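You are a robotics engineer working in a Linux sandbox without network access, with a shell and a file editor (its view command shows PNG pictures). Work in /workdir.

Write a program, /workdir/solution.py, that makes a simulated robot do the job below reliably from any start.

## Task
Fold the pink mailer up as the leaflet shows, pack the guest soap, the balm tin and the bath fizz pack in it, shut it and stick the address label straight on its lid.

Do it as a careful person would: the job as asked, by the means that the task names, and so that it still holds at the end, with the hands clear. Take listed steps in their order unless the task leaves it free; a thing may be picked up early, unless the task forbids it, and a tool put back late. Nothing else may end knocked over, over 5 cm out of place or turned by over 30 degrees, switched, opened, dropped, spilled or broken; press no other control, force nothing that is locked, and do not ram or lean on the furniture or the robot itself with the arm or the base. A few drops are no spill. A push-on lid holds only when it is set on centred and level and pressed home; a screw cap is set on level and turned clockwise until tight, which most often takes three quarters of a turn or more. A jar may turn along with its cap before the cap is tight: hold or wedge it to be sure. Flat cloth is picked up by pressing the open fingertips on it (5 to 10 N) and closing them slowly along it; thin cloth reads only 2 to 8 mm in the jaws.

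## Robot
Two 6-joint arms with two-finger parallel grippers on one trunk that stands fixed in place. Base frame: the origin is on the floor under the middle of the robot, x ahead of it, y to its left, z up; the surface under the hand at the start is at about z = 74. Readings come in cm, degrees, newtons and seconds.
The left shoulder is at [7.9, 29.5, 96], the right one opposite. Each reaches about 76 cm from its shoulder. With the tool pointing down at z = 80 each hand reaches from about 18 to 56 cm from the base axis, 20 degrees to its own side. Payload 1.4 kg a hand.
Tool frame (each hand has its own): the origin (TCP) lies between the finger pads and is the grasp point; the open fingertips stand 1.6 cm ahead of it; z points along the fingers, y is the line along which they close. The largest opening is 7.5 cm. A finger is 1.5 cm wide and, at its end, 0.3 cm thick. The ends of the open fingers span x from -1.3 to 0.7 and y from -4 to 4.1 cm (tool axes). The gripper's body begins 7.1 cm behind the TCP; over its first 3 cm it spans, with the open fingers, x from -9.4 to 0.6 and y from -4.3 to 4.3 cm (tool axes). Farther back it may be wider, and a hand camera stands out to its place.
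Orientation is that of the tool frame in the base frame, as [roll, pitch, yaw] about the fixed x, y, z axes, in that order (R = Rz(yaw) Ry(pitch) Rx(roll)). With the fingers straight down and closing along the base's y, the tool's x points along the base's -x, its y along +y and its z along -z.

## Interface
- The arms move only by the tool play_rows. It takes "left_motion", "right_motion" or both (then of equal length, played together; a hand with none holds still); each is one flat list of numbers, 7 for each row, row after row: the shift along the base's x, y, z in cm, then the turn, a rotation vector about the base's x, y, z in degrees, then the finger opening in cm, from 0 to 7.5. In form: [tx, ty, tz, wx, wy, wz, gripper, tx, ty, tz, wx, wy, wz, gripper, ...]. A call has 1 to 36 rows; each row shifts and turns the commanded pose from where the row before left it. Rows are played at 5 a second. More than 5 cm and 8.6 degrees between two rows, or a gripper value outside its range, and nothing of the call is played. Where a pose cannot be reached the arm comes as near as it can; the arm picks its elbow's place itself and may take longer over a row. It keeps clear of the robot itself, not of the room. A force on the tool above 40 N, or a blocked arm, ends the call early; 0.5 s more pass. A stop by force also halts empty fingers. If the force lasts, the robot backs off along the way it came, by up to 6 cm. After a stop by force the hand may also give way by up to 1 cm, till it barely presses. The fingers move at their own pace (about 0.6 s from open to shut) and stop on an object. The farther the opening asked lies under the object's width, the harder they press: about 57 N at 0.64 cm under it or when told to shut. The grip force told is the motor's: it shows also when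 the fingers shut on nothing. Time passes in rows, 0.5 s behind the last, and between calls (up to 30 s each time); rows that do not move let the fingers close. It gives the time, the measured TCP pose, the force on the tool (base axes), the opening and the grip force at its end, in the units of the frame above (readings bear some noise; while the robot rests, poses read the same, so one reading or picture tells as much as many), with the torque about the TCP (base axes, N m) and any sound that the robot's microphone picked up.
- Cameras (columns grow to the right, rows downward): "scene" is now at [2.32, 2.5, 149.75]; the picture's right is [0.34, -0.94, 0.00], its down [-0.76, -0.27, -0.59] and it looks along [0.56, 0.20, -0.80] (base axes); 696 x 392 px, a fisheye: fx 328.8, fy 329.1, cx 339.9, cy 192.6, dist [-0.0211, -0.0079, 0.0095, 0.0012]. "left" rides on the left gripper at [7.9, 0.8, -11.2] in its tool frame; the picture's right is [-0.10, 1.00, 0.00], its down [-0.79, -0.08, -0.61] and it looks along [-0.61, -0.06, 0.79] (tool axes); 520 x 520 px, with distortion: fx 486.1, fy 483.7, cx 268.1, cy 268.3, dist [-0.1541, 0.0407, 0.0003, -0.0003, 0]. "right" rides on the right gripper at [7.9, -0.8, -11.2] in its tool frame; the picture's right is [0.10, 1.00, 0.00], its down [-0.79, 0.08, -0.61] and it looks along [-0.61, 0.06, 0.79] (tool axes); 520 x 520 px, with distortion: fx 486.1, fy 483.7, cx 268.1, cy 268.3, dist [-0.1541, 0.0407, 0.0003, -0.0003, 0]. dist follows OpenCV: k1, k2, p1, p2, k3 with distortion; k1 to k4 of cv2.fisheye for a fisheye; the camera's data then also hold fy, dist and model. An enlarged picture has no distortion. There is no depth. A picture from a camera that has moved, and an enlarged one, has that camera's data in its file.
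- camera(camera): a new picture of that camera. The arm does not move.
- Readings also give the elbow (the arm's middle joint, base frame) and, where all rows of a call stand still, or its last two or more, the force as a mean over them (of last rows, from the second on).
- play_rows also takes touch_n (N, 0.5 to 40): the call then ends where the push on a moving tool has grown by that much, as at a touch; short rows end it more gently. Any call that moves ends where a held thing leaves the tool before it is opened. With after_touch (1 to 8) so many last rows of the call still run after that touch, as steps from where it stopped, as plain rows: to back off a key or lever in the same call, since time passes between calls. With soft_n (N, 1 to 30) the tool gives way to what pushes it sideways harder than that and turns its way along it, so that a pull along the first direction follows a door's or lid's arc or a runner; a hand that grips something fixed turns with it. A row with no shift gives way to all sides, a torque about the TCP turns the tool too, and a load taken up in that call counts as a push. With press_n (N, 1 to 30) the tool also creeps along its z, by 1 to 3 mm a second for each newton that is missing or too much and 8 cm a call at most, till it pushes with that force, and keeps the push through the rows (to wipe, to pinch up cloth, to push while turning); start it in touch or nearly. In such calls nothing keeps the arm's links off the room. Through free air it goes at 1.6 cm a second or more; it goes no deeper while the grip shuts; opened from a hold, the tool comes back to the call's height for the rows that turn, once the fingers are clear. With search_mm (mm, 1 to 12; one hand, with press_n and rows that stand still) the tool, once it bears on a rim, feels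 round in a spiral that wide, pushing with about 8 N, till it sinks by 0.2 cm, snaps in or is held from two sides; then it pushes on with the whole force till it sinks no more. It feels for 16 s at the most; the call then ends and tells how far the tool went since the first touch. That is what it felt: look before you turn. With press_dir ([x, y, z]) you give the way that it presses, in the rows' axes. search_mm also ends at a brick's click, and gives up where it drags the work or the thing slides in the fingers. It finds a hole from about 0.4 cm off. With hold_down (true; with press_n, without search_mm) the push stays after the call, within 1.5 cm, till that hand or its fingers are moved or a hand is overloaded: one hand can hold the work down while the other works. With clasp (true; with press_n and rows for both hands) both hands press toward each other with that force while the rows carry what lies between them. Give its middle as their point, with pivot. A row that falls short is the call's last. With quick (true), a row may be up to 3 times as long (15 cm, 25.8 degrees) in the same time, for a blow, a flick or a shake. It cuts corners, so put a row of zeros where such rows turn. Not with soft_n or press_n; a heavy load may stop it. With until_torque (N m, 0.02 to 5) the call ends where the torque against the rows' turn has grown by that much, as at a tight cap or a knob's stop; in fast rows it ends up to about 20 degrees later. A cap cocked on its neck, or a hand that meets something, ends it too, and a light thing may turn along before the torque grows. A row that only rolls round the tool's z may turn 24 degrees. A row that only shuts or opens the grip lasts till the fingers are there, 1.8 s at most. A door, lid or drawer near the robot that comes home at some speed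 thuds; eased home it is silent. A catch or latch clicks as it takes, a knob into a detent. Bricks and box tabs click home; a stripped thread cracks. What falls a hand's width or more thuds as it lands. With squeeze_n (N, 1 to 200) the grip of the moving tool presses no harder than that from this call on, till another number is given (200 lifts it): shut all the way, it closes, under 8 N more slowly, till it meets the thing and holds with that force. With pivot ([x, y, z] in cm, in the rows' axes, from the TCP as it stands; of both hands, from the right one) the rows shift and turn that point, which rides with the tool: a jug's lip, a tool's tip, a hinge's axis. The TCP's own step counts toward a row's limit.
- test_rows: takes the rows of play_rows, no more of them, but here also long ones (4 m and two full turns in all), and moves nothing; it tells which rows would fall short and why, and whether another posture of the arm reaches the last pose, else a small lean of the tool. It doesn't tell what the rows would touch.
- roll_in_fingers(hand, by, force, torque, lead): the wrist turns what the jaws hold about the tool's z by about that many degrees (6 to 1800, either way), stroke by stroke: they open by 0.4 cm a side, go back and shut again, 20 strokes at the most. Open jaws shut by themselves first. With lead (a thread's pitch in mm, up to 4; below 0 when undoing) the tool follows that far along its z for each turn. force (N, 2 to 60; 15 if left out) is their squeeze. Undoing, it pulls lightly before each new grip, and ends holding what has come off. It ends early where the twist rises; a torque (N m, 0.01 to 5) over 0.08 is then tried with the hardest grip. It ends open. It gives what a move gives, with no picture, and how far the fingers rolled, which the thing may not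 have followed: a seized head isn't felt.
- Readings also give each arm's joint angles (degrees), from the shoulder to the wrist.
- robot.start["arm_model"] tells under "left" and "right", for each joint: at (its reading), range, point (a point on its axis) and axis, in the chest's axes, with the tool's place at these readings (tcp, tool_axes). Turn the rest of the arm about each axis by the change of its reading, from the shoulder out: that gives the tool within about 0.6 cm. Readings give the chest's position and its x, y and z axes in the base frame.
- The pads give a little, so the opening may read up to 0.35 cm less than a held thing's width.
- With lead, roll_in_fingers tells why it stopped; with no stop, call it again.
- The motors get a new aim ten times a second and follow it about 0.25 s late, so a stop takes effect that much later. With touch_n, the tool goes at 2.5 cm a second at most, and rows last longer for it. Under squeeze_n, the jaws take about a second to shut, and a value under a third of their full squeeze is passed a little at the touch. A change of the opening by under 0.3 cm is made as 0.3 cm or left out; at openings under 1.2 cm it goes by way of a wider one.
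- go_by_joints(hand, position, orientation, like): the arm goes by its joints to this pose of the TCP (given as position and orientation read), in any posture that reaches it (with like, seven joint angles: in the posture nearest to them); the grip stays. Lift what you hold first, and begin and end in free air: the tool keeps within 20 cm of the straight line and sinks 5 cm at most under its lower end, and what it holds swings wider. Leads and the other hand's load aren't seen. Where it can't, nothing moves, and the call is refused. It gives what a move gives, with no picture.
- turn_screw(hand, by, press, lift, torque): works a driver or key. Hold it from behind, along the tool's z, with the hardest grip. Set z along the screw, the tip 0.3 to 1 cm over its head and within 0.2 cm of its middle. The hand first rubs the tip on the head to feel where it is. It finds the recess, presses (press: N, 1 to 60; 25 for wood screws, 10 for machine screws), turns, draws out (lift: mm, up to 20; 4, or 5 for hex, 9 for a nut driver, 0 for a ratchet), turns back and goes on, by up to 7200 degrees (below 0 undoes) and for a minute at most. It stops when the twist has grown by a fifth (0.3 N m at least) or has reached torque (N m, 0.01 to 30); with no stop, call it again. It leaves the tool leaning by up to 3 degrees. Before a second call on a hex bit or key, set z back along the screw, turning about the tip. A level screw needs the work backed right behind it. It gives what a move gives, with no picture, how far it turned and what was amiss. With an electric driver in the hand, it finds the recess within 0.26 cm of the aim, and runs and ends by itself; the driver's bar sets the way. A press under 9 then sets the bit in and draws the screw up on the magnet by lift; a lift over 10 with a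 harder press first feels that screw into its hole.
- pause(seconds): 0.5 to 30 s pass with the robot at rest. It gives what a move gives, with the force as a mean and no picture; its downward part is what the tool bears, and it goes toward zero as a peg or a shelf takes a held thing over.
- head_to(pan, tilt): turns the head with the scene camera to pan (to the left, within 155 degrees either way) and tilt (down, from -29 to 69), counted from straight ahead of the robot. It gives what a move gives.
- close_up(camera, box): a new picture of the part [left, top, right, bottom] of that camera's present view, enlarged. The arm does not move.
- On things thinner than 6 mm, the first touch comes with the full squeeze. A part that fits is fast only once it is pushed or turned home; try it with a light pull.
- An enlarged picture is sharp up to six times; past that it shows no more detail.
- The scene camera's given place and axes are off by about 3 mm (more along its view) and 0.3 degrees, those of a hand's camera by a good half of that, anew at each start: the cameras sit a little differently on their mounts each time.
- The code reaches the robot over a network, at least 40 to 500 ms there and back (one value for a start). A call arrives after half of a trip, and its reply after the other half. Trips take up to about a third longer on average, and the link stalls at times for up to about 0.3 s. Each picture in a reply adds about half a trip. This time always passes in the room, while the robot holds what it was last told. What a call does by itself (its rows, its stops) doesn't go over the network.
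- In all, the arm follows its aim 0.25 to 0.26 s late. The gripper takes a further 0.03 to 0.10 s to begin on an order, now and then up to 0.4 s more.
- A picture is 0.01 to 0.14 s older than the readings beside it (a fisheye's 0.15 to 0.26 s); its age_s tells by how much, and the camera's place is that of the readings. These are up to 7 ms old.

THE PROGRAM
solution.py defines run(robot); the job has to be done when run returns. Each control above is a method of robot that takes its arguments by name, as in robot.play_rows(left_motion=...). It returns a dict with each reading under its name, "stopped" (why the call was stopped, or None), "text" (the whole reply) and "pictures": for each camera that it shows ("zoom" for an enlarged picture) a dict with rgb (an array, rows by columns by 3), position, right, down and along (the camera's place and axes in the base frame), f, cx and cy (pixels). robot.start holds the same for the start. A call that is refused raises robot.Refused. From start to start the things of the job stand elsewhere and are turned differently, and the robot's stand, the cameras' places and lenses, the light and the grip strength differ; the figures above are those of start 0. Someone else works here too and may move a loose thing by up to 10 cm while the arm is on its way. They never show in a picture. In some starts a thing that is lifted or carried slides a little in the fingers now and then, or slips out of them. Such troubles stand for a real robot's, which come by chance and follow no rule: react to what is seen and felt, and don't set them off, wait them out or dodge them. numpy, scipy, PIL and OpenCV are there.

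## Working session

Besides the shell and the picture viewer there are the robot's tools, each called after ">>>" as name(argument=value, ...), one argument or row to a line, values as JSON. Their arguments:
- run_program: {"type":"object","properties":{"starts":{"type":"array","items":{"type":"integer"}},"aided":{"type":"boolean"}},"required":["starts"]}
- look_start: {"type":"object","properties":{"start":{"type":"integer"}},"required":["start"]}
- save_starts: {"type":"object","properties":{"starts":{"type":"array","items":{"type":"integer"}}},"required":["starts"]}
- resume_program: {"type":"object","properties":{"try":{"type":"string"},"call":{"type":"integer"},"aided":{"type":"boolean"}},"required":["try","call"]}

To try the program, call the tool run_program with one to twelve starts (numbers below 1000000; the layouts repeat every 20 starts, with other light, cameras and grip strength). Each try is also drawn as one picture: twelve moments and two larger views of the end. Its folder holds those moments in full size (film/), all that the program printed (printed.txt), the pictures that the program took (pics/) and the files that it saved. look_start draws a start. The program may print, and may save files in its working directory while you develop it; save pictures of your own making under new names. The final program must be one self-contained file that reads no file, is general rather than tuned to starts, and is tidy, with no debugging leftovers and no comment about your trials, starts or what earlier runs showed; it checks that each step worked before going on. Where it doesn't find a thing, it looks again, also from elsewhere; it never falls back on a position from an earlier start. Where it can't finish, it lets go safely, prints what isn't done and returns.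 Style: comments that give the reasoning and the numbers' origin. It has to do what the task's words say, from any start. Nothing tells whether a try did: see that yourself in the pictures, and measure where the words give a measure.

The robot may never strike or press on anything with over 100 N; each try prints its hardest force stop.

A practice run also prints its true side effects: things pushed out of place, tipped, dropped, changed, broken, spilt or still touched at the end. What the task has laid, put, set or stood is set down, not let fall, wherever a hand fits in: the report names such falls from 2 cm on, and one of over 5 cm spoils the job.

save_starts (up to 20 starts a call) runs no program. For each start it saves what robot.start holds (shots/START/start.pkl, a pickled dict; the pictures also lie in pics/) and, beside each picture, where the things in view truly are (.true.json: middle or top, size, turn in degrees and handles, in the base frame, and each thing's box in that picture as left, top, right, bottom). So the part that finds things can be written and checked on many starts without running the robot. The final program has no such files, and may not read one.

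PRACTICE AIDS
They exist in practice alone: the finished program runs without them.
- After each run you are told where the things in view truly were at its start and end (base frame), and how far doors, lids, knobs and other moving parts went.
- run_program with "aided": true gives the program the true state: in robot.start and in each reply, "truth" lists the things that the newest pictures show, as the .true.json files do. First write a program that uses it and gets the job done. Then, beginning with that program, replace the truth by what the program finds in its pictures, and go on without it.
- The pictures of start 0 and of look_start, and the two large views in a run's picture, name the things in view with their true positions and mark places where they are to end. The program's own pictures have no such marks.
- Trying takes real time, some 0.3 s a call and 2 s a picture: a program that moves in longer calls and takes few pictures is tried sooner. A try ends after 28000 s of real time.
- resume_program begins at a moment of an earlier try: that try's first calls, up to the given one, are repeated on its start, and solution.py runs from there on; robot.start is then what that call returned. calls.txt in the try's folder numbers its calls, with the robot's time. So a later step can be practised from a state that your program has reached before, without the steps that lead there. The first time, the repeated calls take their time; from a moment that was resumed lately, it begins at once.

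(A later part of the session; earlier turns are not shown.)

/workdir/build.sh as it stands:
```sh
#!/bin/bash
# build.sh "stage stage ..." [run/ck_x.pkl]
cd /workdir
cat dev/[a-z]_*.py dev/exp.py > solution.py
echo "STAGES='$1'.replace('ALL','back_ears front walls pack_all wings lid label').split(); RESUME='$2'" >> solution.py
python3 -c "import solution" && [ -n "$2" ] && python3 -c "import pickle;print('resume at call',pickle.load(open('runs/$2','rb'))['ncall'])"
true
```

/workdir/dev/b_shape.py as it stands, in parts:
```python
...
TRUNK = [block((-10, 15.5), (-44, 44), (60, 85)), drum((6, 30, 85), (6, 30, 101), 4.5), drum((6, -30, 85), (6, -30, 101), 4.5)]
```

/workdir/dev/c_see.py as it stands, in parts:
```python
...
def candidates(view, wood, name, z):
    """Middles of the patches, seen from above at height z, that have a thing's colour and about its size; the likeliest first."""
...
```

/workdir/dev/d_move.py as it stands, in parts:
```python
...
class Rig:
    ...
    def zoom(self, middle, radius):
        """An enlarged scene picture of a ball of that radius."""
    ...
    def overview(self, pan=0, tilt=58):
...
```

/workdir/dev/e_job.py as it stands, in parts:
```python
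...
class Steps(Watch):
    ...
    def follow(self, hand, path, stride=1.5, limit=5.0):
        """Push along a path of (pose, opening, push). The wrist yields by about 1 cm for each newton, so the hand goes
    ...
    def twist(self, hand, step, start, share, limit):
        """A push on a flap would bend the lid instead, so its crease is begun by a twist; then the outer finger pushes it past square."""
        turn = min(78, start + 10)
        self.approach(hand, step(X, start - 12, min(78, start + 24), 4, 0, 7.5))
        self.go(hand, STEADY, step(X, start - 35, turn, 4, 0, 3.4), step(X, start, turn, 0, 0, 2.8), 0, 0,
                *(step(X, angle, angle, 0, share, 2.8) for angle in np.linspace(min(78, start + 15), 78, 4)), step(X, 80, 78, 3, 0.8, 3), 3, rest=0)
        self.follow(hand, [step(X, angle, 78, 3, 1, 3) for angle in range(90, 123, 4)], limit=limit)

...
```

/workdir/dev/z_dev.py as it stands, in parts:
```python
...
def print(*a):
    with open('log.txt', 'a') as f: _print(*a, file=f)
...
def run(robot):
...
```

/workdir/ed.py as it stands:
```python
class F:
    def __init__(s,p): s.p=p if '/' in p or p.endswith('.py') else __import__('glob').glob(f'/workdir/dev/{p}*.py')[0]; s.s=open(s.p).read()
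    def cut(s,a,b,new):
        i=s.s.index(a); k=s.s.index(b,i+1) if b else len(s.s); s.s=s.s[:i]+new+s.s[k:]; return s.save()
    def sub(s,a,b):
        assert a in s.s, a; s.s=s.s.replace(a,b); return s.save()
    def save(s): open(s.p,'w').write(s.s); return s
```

View /workdir/pics/m.png

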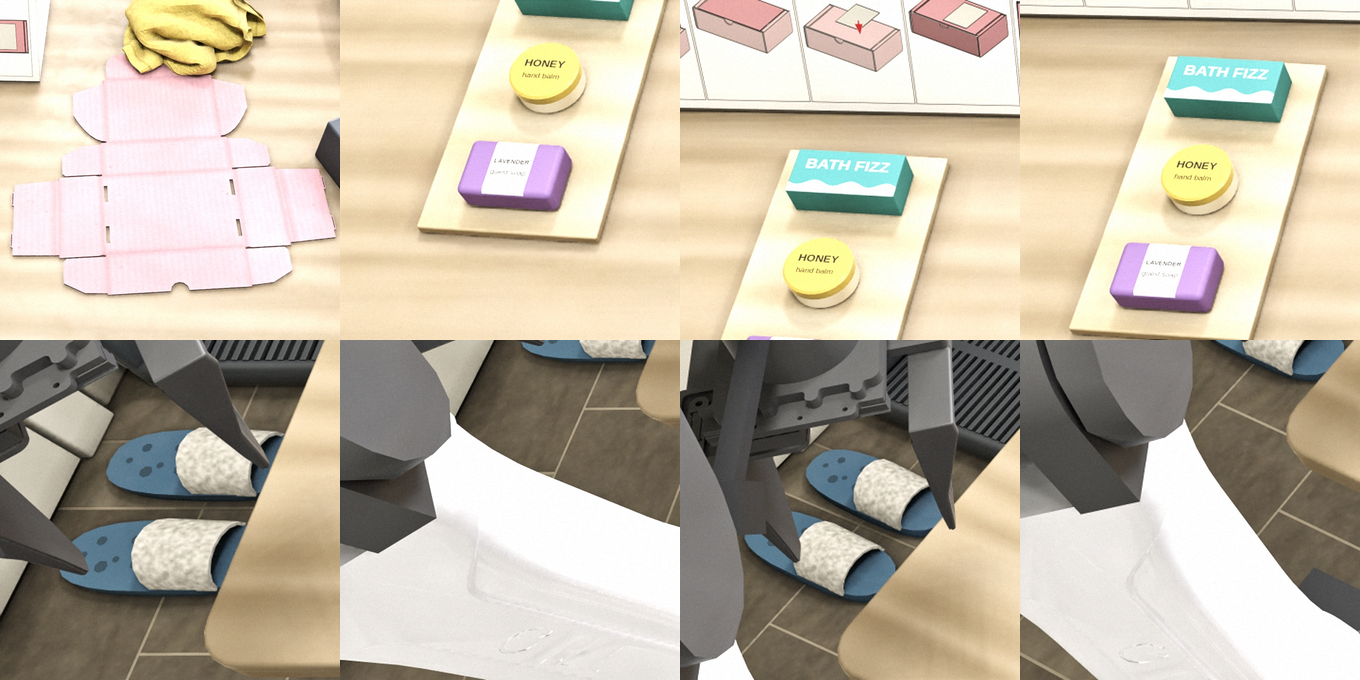

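```bash
cd /workdir && cat > /tmp/e.py <<'E'
from ed import F
F('d_watch').sub('''            for head, guise in product(((0, 58), (25, 52), (-25, 52), (0, 67), (0, 58)), guises):
                yield from product(candidates(self.overview(*head), self.wood["scene"], guise, height), [guise])
''','''            for view in self.views():
                for guise in guises:
                    yield from product(candidates(view, self.wood["scene"], guise, height), [guise])
''').sub('''    def find(self, name):''','''    def table_view(self):
        return self.zoom((55, 0, self.table), 58)

    def views(self):
        """Pictures of the whole table from several turns of the head. The enlarged ones are less apt to be overexposed."""
        for head in (0, 58), (25, 52), (-25, 52), (0, 67), (0, 58):
            yield self.overview(*head)
            yield self.table_view()

    def find(self, name):''').sub('''        view = self.zoom((55, 0, self.table), 58)
        masks''','''        view = self.table_view()
        masks''')
E
PYTHONPATH=. python3 /tmp/e.py; ./build.sh "prepare x_v ALL" >/dev/null; for r in 134_start63 134_start67 134_start72 140_start237; do echo "## $r"; grep -B11 -m1 "not held" runs/$r/log.txt | sed -E 's/ (LBe|LFe|RBe|RFe|Li|Lo|Lt|Ri|Ro|Rt|F|Lw|Rw)[=~]-?[0-9]+//g' | cut -c1-150; done
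```

```text
## 134_start63
358 r[ 2.7 -3.7 16.4] e[-0.2 0.1 -0.1] r[0 0 0] f[ 3.4 0.7 -4.3] w3.0/1 box[ 1.2 -0.6 0.1] 1/0 B=90 Lid=8 tuck flap=70
359 r[ 3.5 -3.5 16.3] e[0.3 0.3 1.4] r[ 1 -2 0] f[ 0.6 -0.9 -4.9] w3.1/3 box[ 1.2 -0.6 0.1] 1/0 B=90 Lid=4 tuck flap=76
360 r[ 3.5 -3.5 16. ] e[0.2 0.3 1.1] r[ 1 -2 0] f[ 1.7 -0.7 -6.2] w3.1/3 box[ 1.2 -0.6 0.2] 1/0 B=90 Lid=4 tuck flap=79
361 r[ 3.4 -3.5 15.8] e[0.1 0.3 1. ] r[ 1 -2 0] f[ 2.6 -0.4 -6.7] w3.1/4 box[ 1.2 -0.6 0.2] 1/0 B=90 Lid=5 tuck flap=80
362 r[ 3.4 -3.5 15.8] e[0.1 0.3 0.9] r[ 1 -2 0] f[ 2.6 -0.4 -6.8] w3.1/4 box[ 1.2 -0.6 0.2] 1/0 B=90 Lid=5 tuck flap=81
363 r[ 3.4 -3.5 15.8] e[0.1 0.3 0.9] r[ 1 -2 0] f[ 2.6 -0.3 -6.8] w3.1/3
364 r[ 3.4 -3.5 16.3] e[0.2 0.3 1.4] r[ 1 -2 0] f[ 1.9 -0.5 -5.2] w3.0/2 box[ 1.2 -0.6 0.1] 1/0 B=90 Lid=5 tuck flap=78
   SEE 365 [-0.  -0.  -0.6] tuck:78>107
365 @ 413 box[ 0.4 -0.4 0.1] 0/0 B=90 Lid=5 tuck flap=78
366 r[ -2.1 -10.8 19.4] e[0. 0.1 0.8] r[ 1 -1 -1] f[-1.2 -2.2 -0.5] w3.0/0 box[ 0.4 -0.5 0.1] 0/0 B=91 tuck flap=45
367 r[-23. -48.2 22.5] e[-0.2 0.5 0.1] r[-1 0 0] f[-1. -0.9 2.1] w3.0/0 box[ 0.4 -0.5 0.1] 0/0 B~91 tuck flap~45
Mishap while trying to shut the lid: the tuck is not held bent.
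## 134_start67
332 r[ 2.8 -3.6 16.9] e[-0.1 0.2 -0. ] r[0 0 1] f[ 1.8 0.1 -3.5] w3.0/2 box[ 0.1 -0.1 0.1] 1/0 B=90 Lid=6 tuck flap=72
333 r[ 2.8 -3.7 16.7] e[-0.1 0.1 0.3] r[ 0 -1 1] f[ 3. 0.8 -5. ] w3.0/1 box[ 0.1 -0.1 0.1] 1/0 B=90 Lid=6 tuck flap=74
334 r[ 3.7 -3.7 16.4] e[0.3 0.1 1.5] r[ 1 -3 0] f[ 1. -0.1 -5.9] w3.0/3 box[ 0.1 -0.1 0.2] 1/0 B=90 tuck flap=85
335 r[ 3.5 -3.7 15.5] e[0.2 0.1 0.6] r[ 0 -2 0] f[ 1. -0.5 -6.5] w3.0/3 box[ 0.1 -0.1 0.2] 1/0 B=90 tuck flap=104
336 r[ 3.2 -4. 13.7] e[-0.2 -0.2 -1.1] r[-1 1 0] f[ 2.8 0.6 -5.9] w3.0/2 box[ 0.1 -0.1 0.2] 1/0 B=90 tuck flap=130
337 r[ 2.6 -5. 9.3] e[-0.7 -1.2 -5.6] r[-4 9 -1] f[-2.5 -1.7 1. ] w3.0/0 box[ 0.1 -0.1 0.1] 1/0 B=90 tuck flap=65
   SEE 338 [0.3 0.2 1.1] lid:-1>-7 tuck:65>107
338 @ 384 box[-1.1 0.1 0.1] -1/0 B=90 tuck flap=65
339 r[ -3.4 -12.7 12. ] e[ 0.2 -0.2 0.2] r[ 0 -1 -1] f[-2.8 -0.9 0.6] w3.0/0
340 r[ -3.3 -34.3 10.3] e[ 22.9 13.3 -12.1] r[-22 -39 84] f[-3. 0.1 3.4] w3.0/0 box[-1.1 0.1 0.1] -1/0 B~90 tuck flap~65
341 r[-26.3 -47.6 22.3] e[-0.1 -0. -0.1] r[0 0 0] f[0.2 0.2 1.6] w3.0/0 box[-1.1 0.1 0.1] -1/0 B~90 tuck flap~65
Mishap while trying to shut the lid: the tuck is not held bent.
## 134_start72
346 @ 395 box[ 0.1 -0. 0.1] 1/0 B=90
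347 r[ 2.8 -3.6 16.7] e[-0.1 0.2 -0.3] r[0 0 0] f[ 1.2 -0.4 -3.5] w3.0/2 box[ 1.1 -0. 0.1] 1/0 B=90 Lid=6 tuck flap=73
348 r[ 2.8 -3.7 16.5] e[-0.1 0.1 0.1] r[ 0 -1 0] f[ 2.4 0.4 -4.8] w3.0/2 box[ 1.1 -0. 0.1] 1/0 B=90 Lid=6 tuck flap=75
349 r[ 3.5 -3.6 16.1] e[0.2 0.2 1.3] r[ 1 -3 0] f[ 1.3 -0.4 -5.5] w3.0/3 box[ 1.1 -0. 0.2] 1/0 B=90 tuck flap=88
350 r[ 3.4 -3.6 15.4] e[0.1 0.2 0.5] r[ 1 -2 0] f[ 1.5 -0.5 -6.4] w3.0/3 box[ 1.1 -0. 0.2] 1/0 B=90 tuck flap=102
351 r[ 3.1 -3.6 14.3] e[-0.2 0.2 -0.5] r[0 0 0] f[ 2.1 -0.6 -5.8] w3.0/3 box[ 1.1 -0. 0.1] 1/0 B=90 Lid=5 tuck flap=122
352 r[ 2.3 -5. 9.3] e[-1. -1.2 -5.6] r[-5 9 -2] f[ 0.8 -0.3 0.1] w3.0/0 box[ 1.1 -0. 0.1] 1/0 B=90 tuck flap=64
   SEE 353 [ 0.1  0.  -1.1] tuck:64>107
353 @ 402 box[ 0. -0.1 0.1] 1/0 B=90 tuck flap=64
354 r[ -3.2 -12.7 12.4] e[0.4 0. 0.6] r[ 1 -1 -1] f[-3.2 -1.9 0.1] w3.0/0
355 r[-23.2 -48.9 22.6] e[-0.1 0.2 0.2] r[-1 0 0] f[-0.3 -0.3 1. ] w3.0/0 box[ 0. -0.1 0.1] 1/0 B~90 tuck flap~64
Mishap while trying to shut the lid: the tuck is not held bent.
## 140_start237
335 @ 382 box[0.1 0. 0.1] -1/0 B=90
336 r[ 2.7 -3.7 16.7] e[-0.2 0.1 -0.3] r[0 0 0] f[ 2.5 0.5 -3.4] w3.1/1 box[ 0.7 -0.1 0.1] 0/0 B=90 Lid=4 tuck flap=75
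337 r[ 2.7 -3.8 16.5] e[-0.1 0. 0.1] r[0 0 0] f[ 3.7 1.4 -4.8] w3.1/2 box[ 0.7 -0.1 0.1] 0/0 B=90 Lid=4 tuck flap=77
338 r[ 3.5 -3.7 16.2] e[0.3 0.1 1.3] r[ 1 -2 0] f[ 1.2 0. -5.4] w3.1/3 box[ 0.7 -0.1 0.3] 0/1 B=90 tuck flap=87
339 r[ 3.4 -3.7 15.5] e[0.1 0.1 0.7] r[ 1 -1 0] f[ 1.9 -0.1 -6. ] w3.1/2 box[ 0.7 -0.1 0.2] 0/1 B=90 tuck flap=99
340 r[ 3. -3.9 13.8] e[-0.3 -0.1 -1. ] r[0 1 0] f[ 4.3 1.1 -5.9] w3.1/1 box[ 0.7 -0.1 0.2] 0/0 B=90 tuck flap=128
341 r[ 2.3 -5.1 9.6] e[-1. -1.3 -5.3] r[-5 8 -2] f[ 3.2 1.6 -1.1] w3.0/0 box[ 0.8 -0.2 0.1] 0/0 B=90 tuck flap=66
   SEE 342 [0.2 0.2 0.3] tuck:66>107
342 @ 389 box[-0. -0.1 0.1] -1/0 B=90 tuck flap=66
343 r[ -3.5 -12.9 12.2] e[ 0. -0.1 0.2] r[ 0 -1 -1] f[-0. -0.4 -1.3] w3.0/0
344 r[-23.5 -48.4 22.5] e[0.1 0.1 0.1] r[0 0 0] f[-0.5 -0.3 -1. ] w3.0/0 box[-0. -0.1 0.1] -1/0 B~90 tuck flap~66
Mishap while trying to shut the lid: the tuck is not held bent.
```

```bash
cd /workdir && cat > /tmp/t.py <<'E'
import re,glob
for f in sorted(glob.glob('runs/1[1234]*/log.txt')):
    L=open(f).read().split('\n'); out=[]
    for l in L:
        m=re.match(r'\d+ r\[ *(\S+) +(\S+) +([\d.]+) *\] e\[ *\S+ +\S+ +([-\d.]+).* w3\.[01]',l); t=re.search(r'tuck flap=(\d+)',l)
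        if m and t and 2<float(m[1])<4.5 and float(m[3])<16.7 and (abs(float(m[4]))>.35 or int(t[1])>85): out.append(f'{m[4]}:{t[1]}')
        elif out and '@' in l[:6]:
            print(f[5:-8].replace('_start','/'),*out[-4:],end=' | '); out=[]
    if 'astride' in ''.join(L): print('ASTRIDE',end=' ')
E
python3 /tmp/t.py | fold -w 200
```

```text
112/11 0.8:88 0.2:97 -0.3:106 | 112/17 0.9:82 0.8:83 0.4:92 -0.4:108 | 113/1 0.9:78 0.6:84 0.4:86 0.:97 | 113/13 0.8:81 0.7:82 0.1:94 -0.5:106 | 113/19 0.9:76 0.8:78 0.6:79 0.7:79 | 113/3 0.7:82 0.5:8
4 0.4:86 0.3:92 | 113/5 0.8:85 0.5:92 -0.1:104 | 113/8 1.:80 0.8:82 0.2:95 -0.5:109 | 114/26 1.:88 0.3:100 -0.5:115 | 114/27 1.2:81 0.3:99 -0.2:111 | 114/28 0.9:77 0.7:79 0.5:85 -0.:97 | 114/29 0.9:80
 0.7:81 0.1:93 -0.6:108 | 119/20 1.1:89 0.3:102 -0.4:114 | 119/22 0.6:98 0.2:104 -0.2:113 | 119/24 1.5:85 0.6:102 -0.6:124 | 119/24 0.2:114 | ASTRIDE 119/26 1.6:86 0.7:104 -0.8:128 | 119/26 0.3:115 0.
3:115 | ASTRIDE 119/30 0.4:102 0.3:104 | 119/32 1.5:82 0.6:101 -0.2:118 -0.9:128 | 119/34 1.4:82 0.8:94 -0.4:117 | 119/34 -0.1:113 | ASTRIDE 119/35 1.4:87 0.3:108 -0.4:125 | 119/36 1.6:84 0.7:102 -1.8
:133 | 119/36 -0.9:92 -0.7:100 0.5:112 0.5:112 | ASTRIDE 119/38 1.1:94 0.5:106 -0.1:117 | 120/21 1.5:82 0.9:91 -0.4:119 -0.1:116 | 120/23 1.5:84 0.9:93 0.1:111 0.3:112 | 120/25 0.9:89 0.5:97 0.4:100 0
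.9:92 | 120/31 1.:85 0.9:87 0.8:92 0.9:92 | 120/33 1.2:81 1.:84 0.8:90 0.6:95 | 120/35 1.3:88 0.7:101 -0.2:117 0.2:111 | 120/37 1.5:77 1.3:78 1.2:80 1.2:80 | 120/37 1.1:94 0.6:102 0.5:106 | 120/38 1.5
:86 0.5:105 0.2:113 | 120/39 -0.1:112 -0.5:116 | 133/50 1.2:77 1.:79 1.:80 1.2:79 | 133/55 1.5:84 0.3:109 0.4:107 | 133/56 0.5:111 -0.:121 | 133/57 1.4:83 1.1:87 0.:110 0.1:112 | 134/60 1.1:90 0.4:102
 -0.1:113 | 134/61 1.4:83 0.8:94 -0.6:121 0.1:112 | 134/63 1.1:79 1.:80 0.9:81 1.4:78 | 134/63 0.2:108 -0.1:112 | 134/64 0.9:88 0.9:89 0.9:90 1.1:90 | 134/65 1.5:84 1.1:91 0.2:110 0.1:115 | 134/66 1.7
:85 0.9:102 0.:121 0.3:117 | 134/67 1.5:85 0.6:104 -1.1:130 -5.6:65 | 134/67 -0.8:93 -0.7:101 0.6:112 0.3:118 | 134/68 1.2:85 0.6:97 0.1:110 0.7:100 | 134/69 1.:90 0.3:104 -0.:110 | 134/72 1.3:88 0.5:
102 -0.5:122 -5.6:64 | 134/72 -1.3:98 -1.3:107 0.2:114 -0.3:122 | 134/74 1.5:83 1.3:85 0.3:107 0.2:112 | 140/231 1.2:89 0.6:102 -0.2:118 | 140/237 1.3:87 0.7:99 -1.:128 -5.3:66 | 140/237 -1.4:97 -1.4:
106 0.1:114 -0.5:122 | 
```

```bash
cd /workdir && cat > /tmp/e.py <<'E'
from ed import F
F('e_').sub('def follow(self, hand, path, stride=1.5, limit=5.0):','def follow(self, hand, path, stride=1.5, limit=5.0, short=0.4):').sub('''        by strides from where it has really got to, and adds force while it lags. Gives the index that it has reached."""''','''        by strides from where it has really got to, and adds force, up to a limit, while it lags. It may end so many cm short."""''').sub('''(lag < 0.4 or extra > 2):
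                return last
''','''(lag < short or extra > 2):
                return
''').sub('''np.searchsorted(run, run[reached] + stride)))
        return reached
''','''np.searchsorted(run, run[reached] + stride)))
''').sub('reached, aimed, extra, last = 0, 0, 0.0, len(path) - 1','aimed, extra, last = 0, 0.0, len(path) - 1').sub('def twist(self, hand, step, start, share, limit):','def twist(self, hand, step, start, share, **how):').sub('for angle in range(90, 123, 4)], limit=limit)','for angle in range(90, 123, 4)], **how)').sub('self.angles[wing], 0, 2.5)','self.angles[wing], 0, limit=2.5)').sub('''        self.twist("right", step, self.angles["tuck"], 1.2, 2)
        # The crease goes on yielding, and past 125 degrees the finger would slide off the tuck: ease the push.
''','''        # The crease goes on yielding, and past 125 degrees the finger would slide off the tuck: stop early and ease the push.
        self.twist("right", step, self.angles["tuck"], 1.2, limit=2, short=0.75)
''').sub('for angle in range(65, 143, 3)], stride=1.5, limit=2)','for angle in range(65, 143, 3)], limit=2)')
E
PYTHONPATH=. python3 /tmp/e.py; grep -n "follow(" dev/[a-gz]_*.py dry.py | cut -c1-120; ./build.sh "prepare x_v ALL" >/dev/null; python3 dry.py ALL 11 | tail -2
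```

```text
dev/e_job.py:87:    def follow(self, hand, path, stride=1.5, limit=5.0, short=0.4):
dev/e_job.py:171:        self.follow(hand, [step(angle) for angle in np.arange(start, end + 1, 2.0)])
dev/e_job.py:298:        self.follow(hand, [step(angle) for angle in np.arange(-25, 177, 3.0)], stride=2.5, limit=2)
dev/e_job.py:364:        self.follow(hand, [step(*(a + t * (b - a))) for a, b in zip(marks, marks[1:]) for t in np.linsp
dev/e_job.py:488:        self.follow(hand, [step(X, angle, 78, 3, 1, 3) for angle in range(90, 123, 4)], **how)
dev/e_job.py:510:        self.follow(hand, [poke(angle) for angle in range(65, 143, 3)], limit=2)
   lid t=577 card=-0.5[2, 3]@230 joint=9.8[3]@229
   label t=643 cmd hands=1.2[3, 1]@246 card=0.2[2, 3]@246 stuff=0.9[1, 0]@240
```

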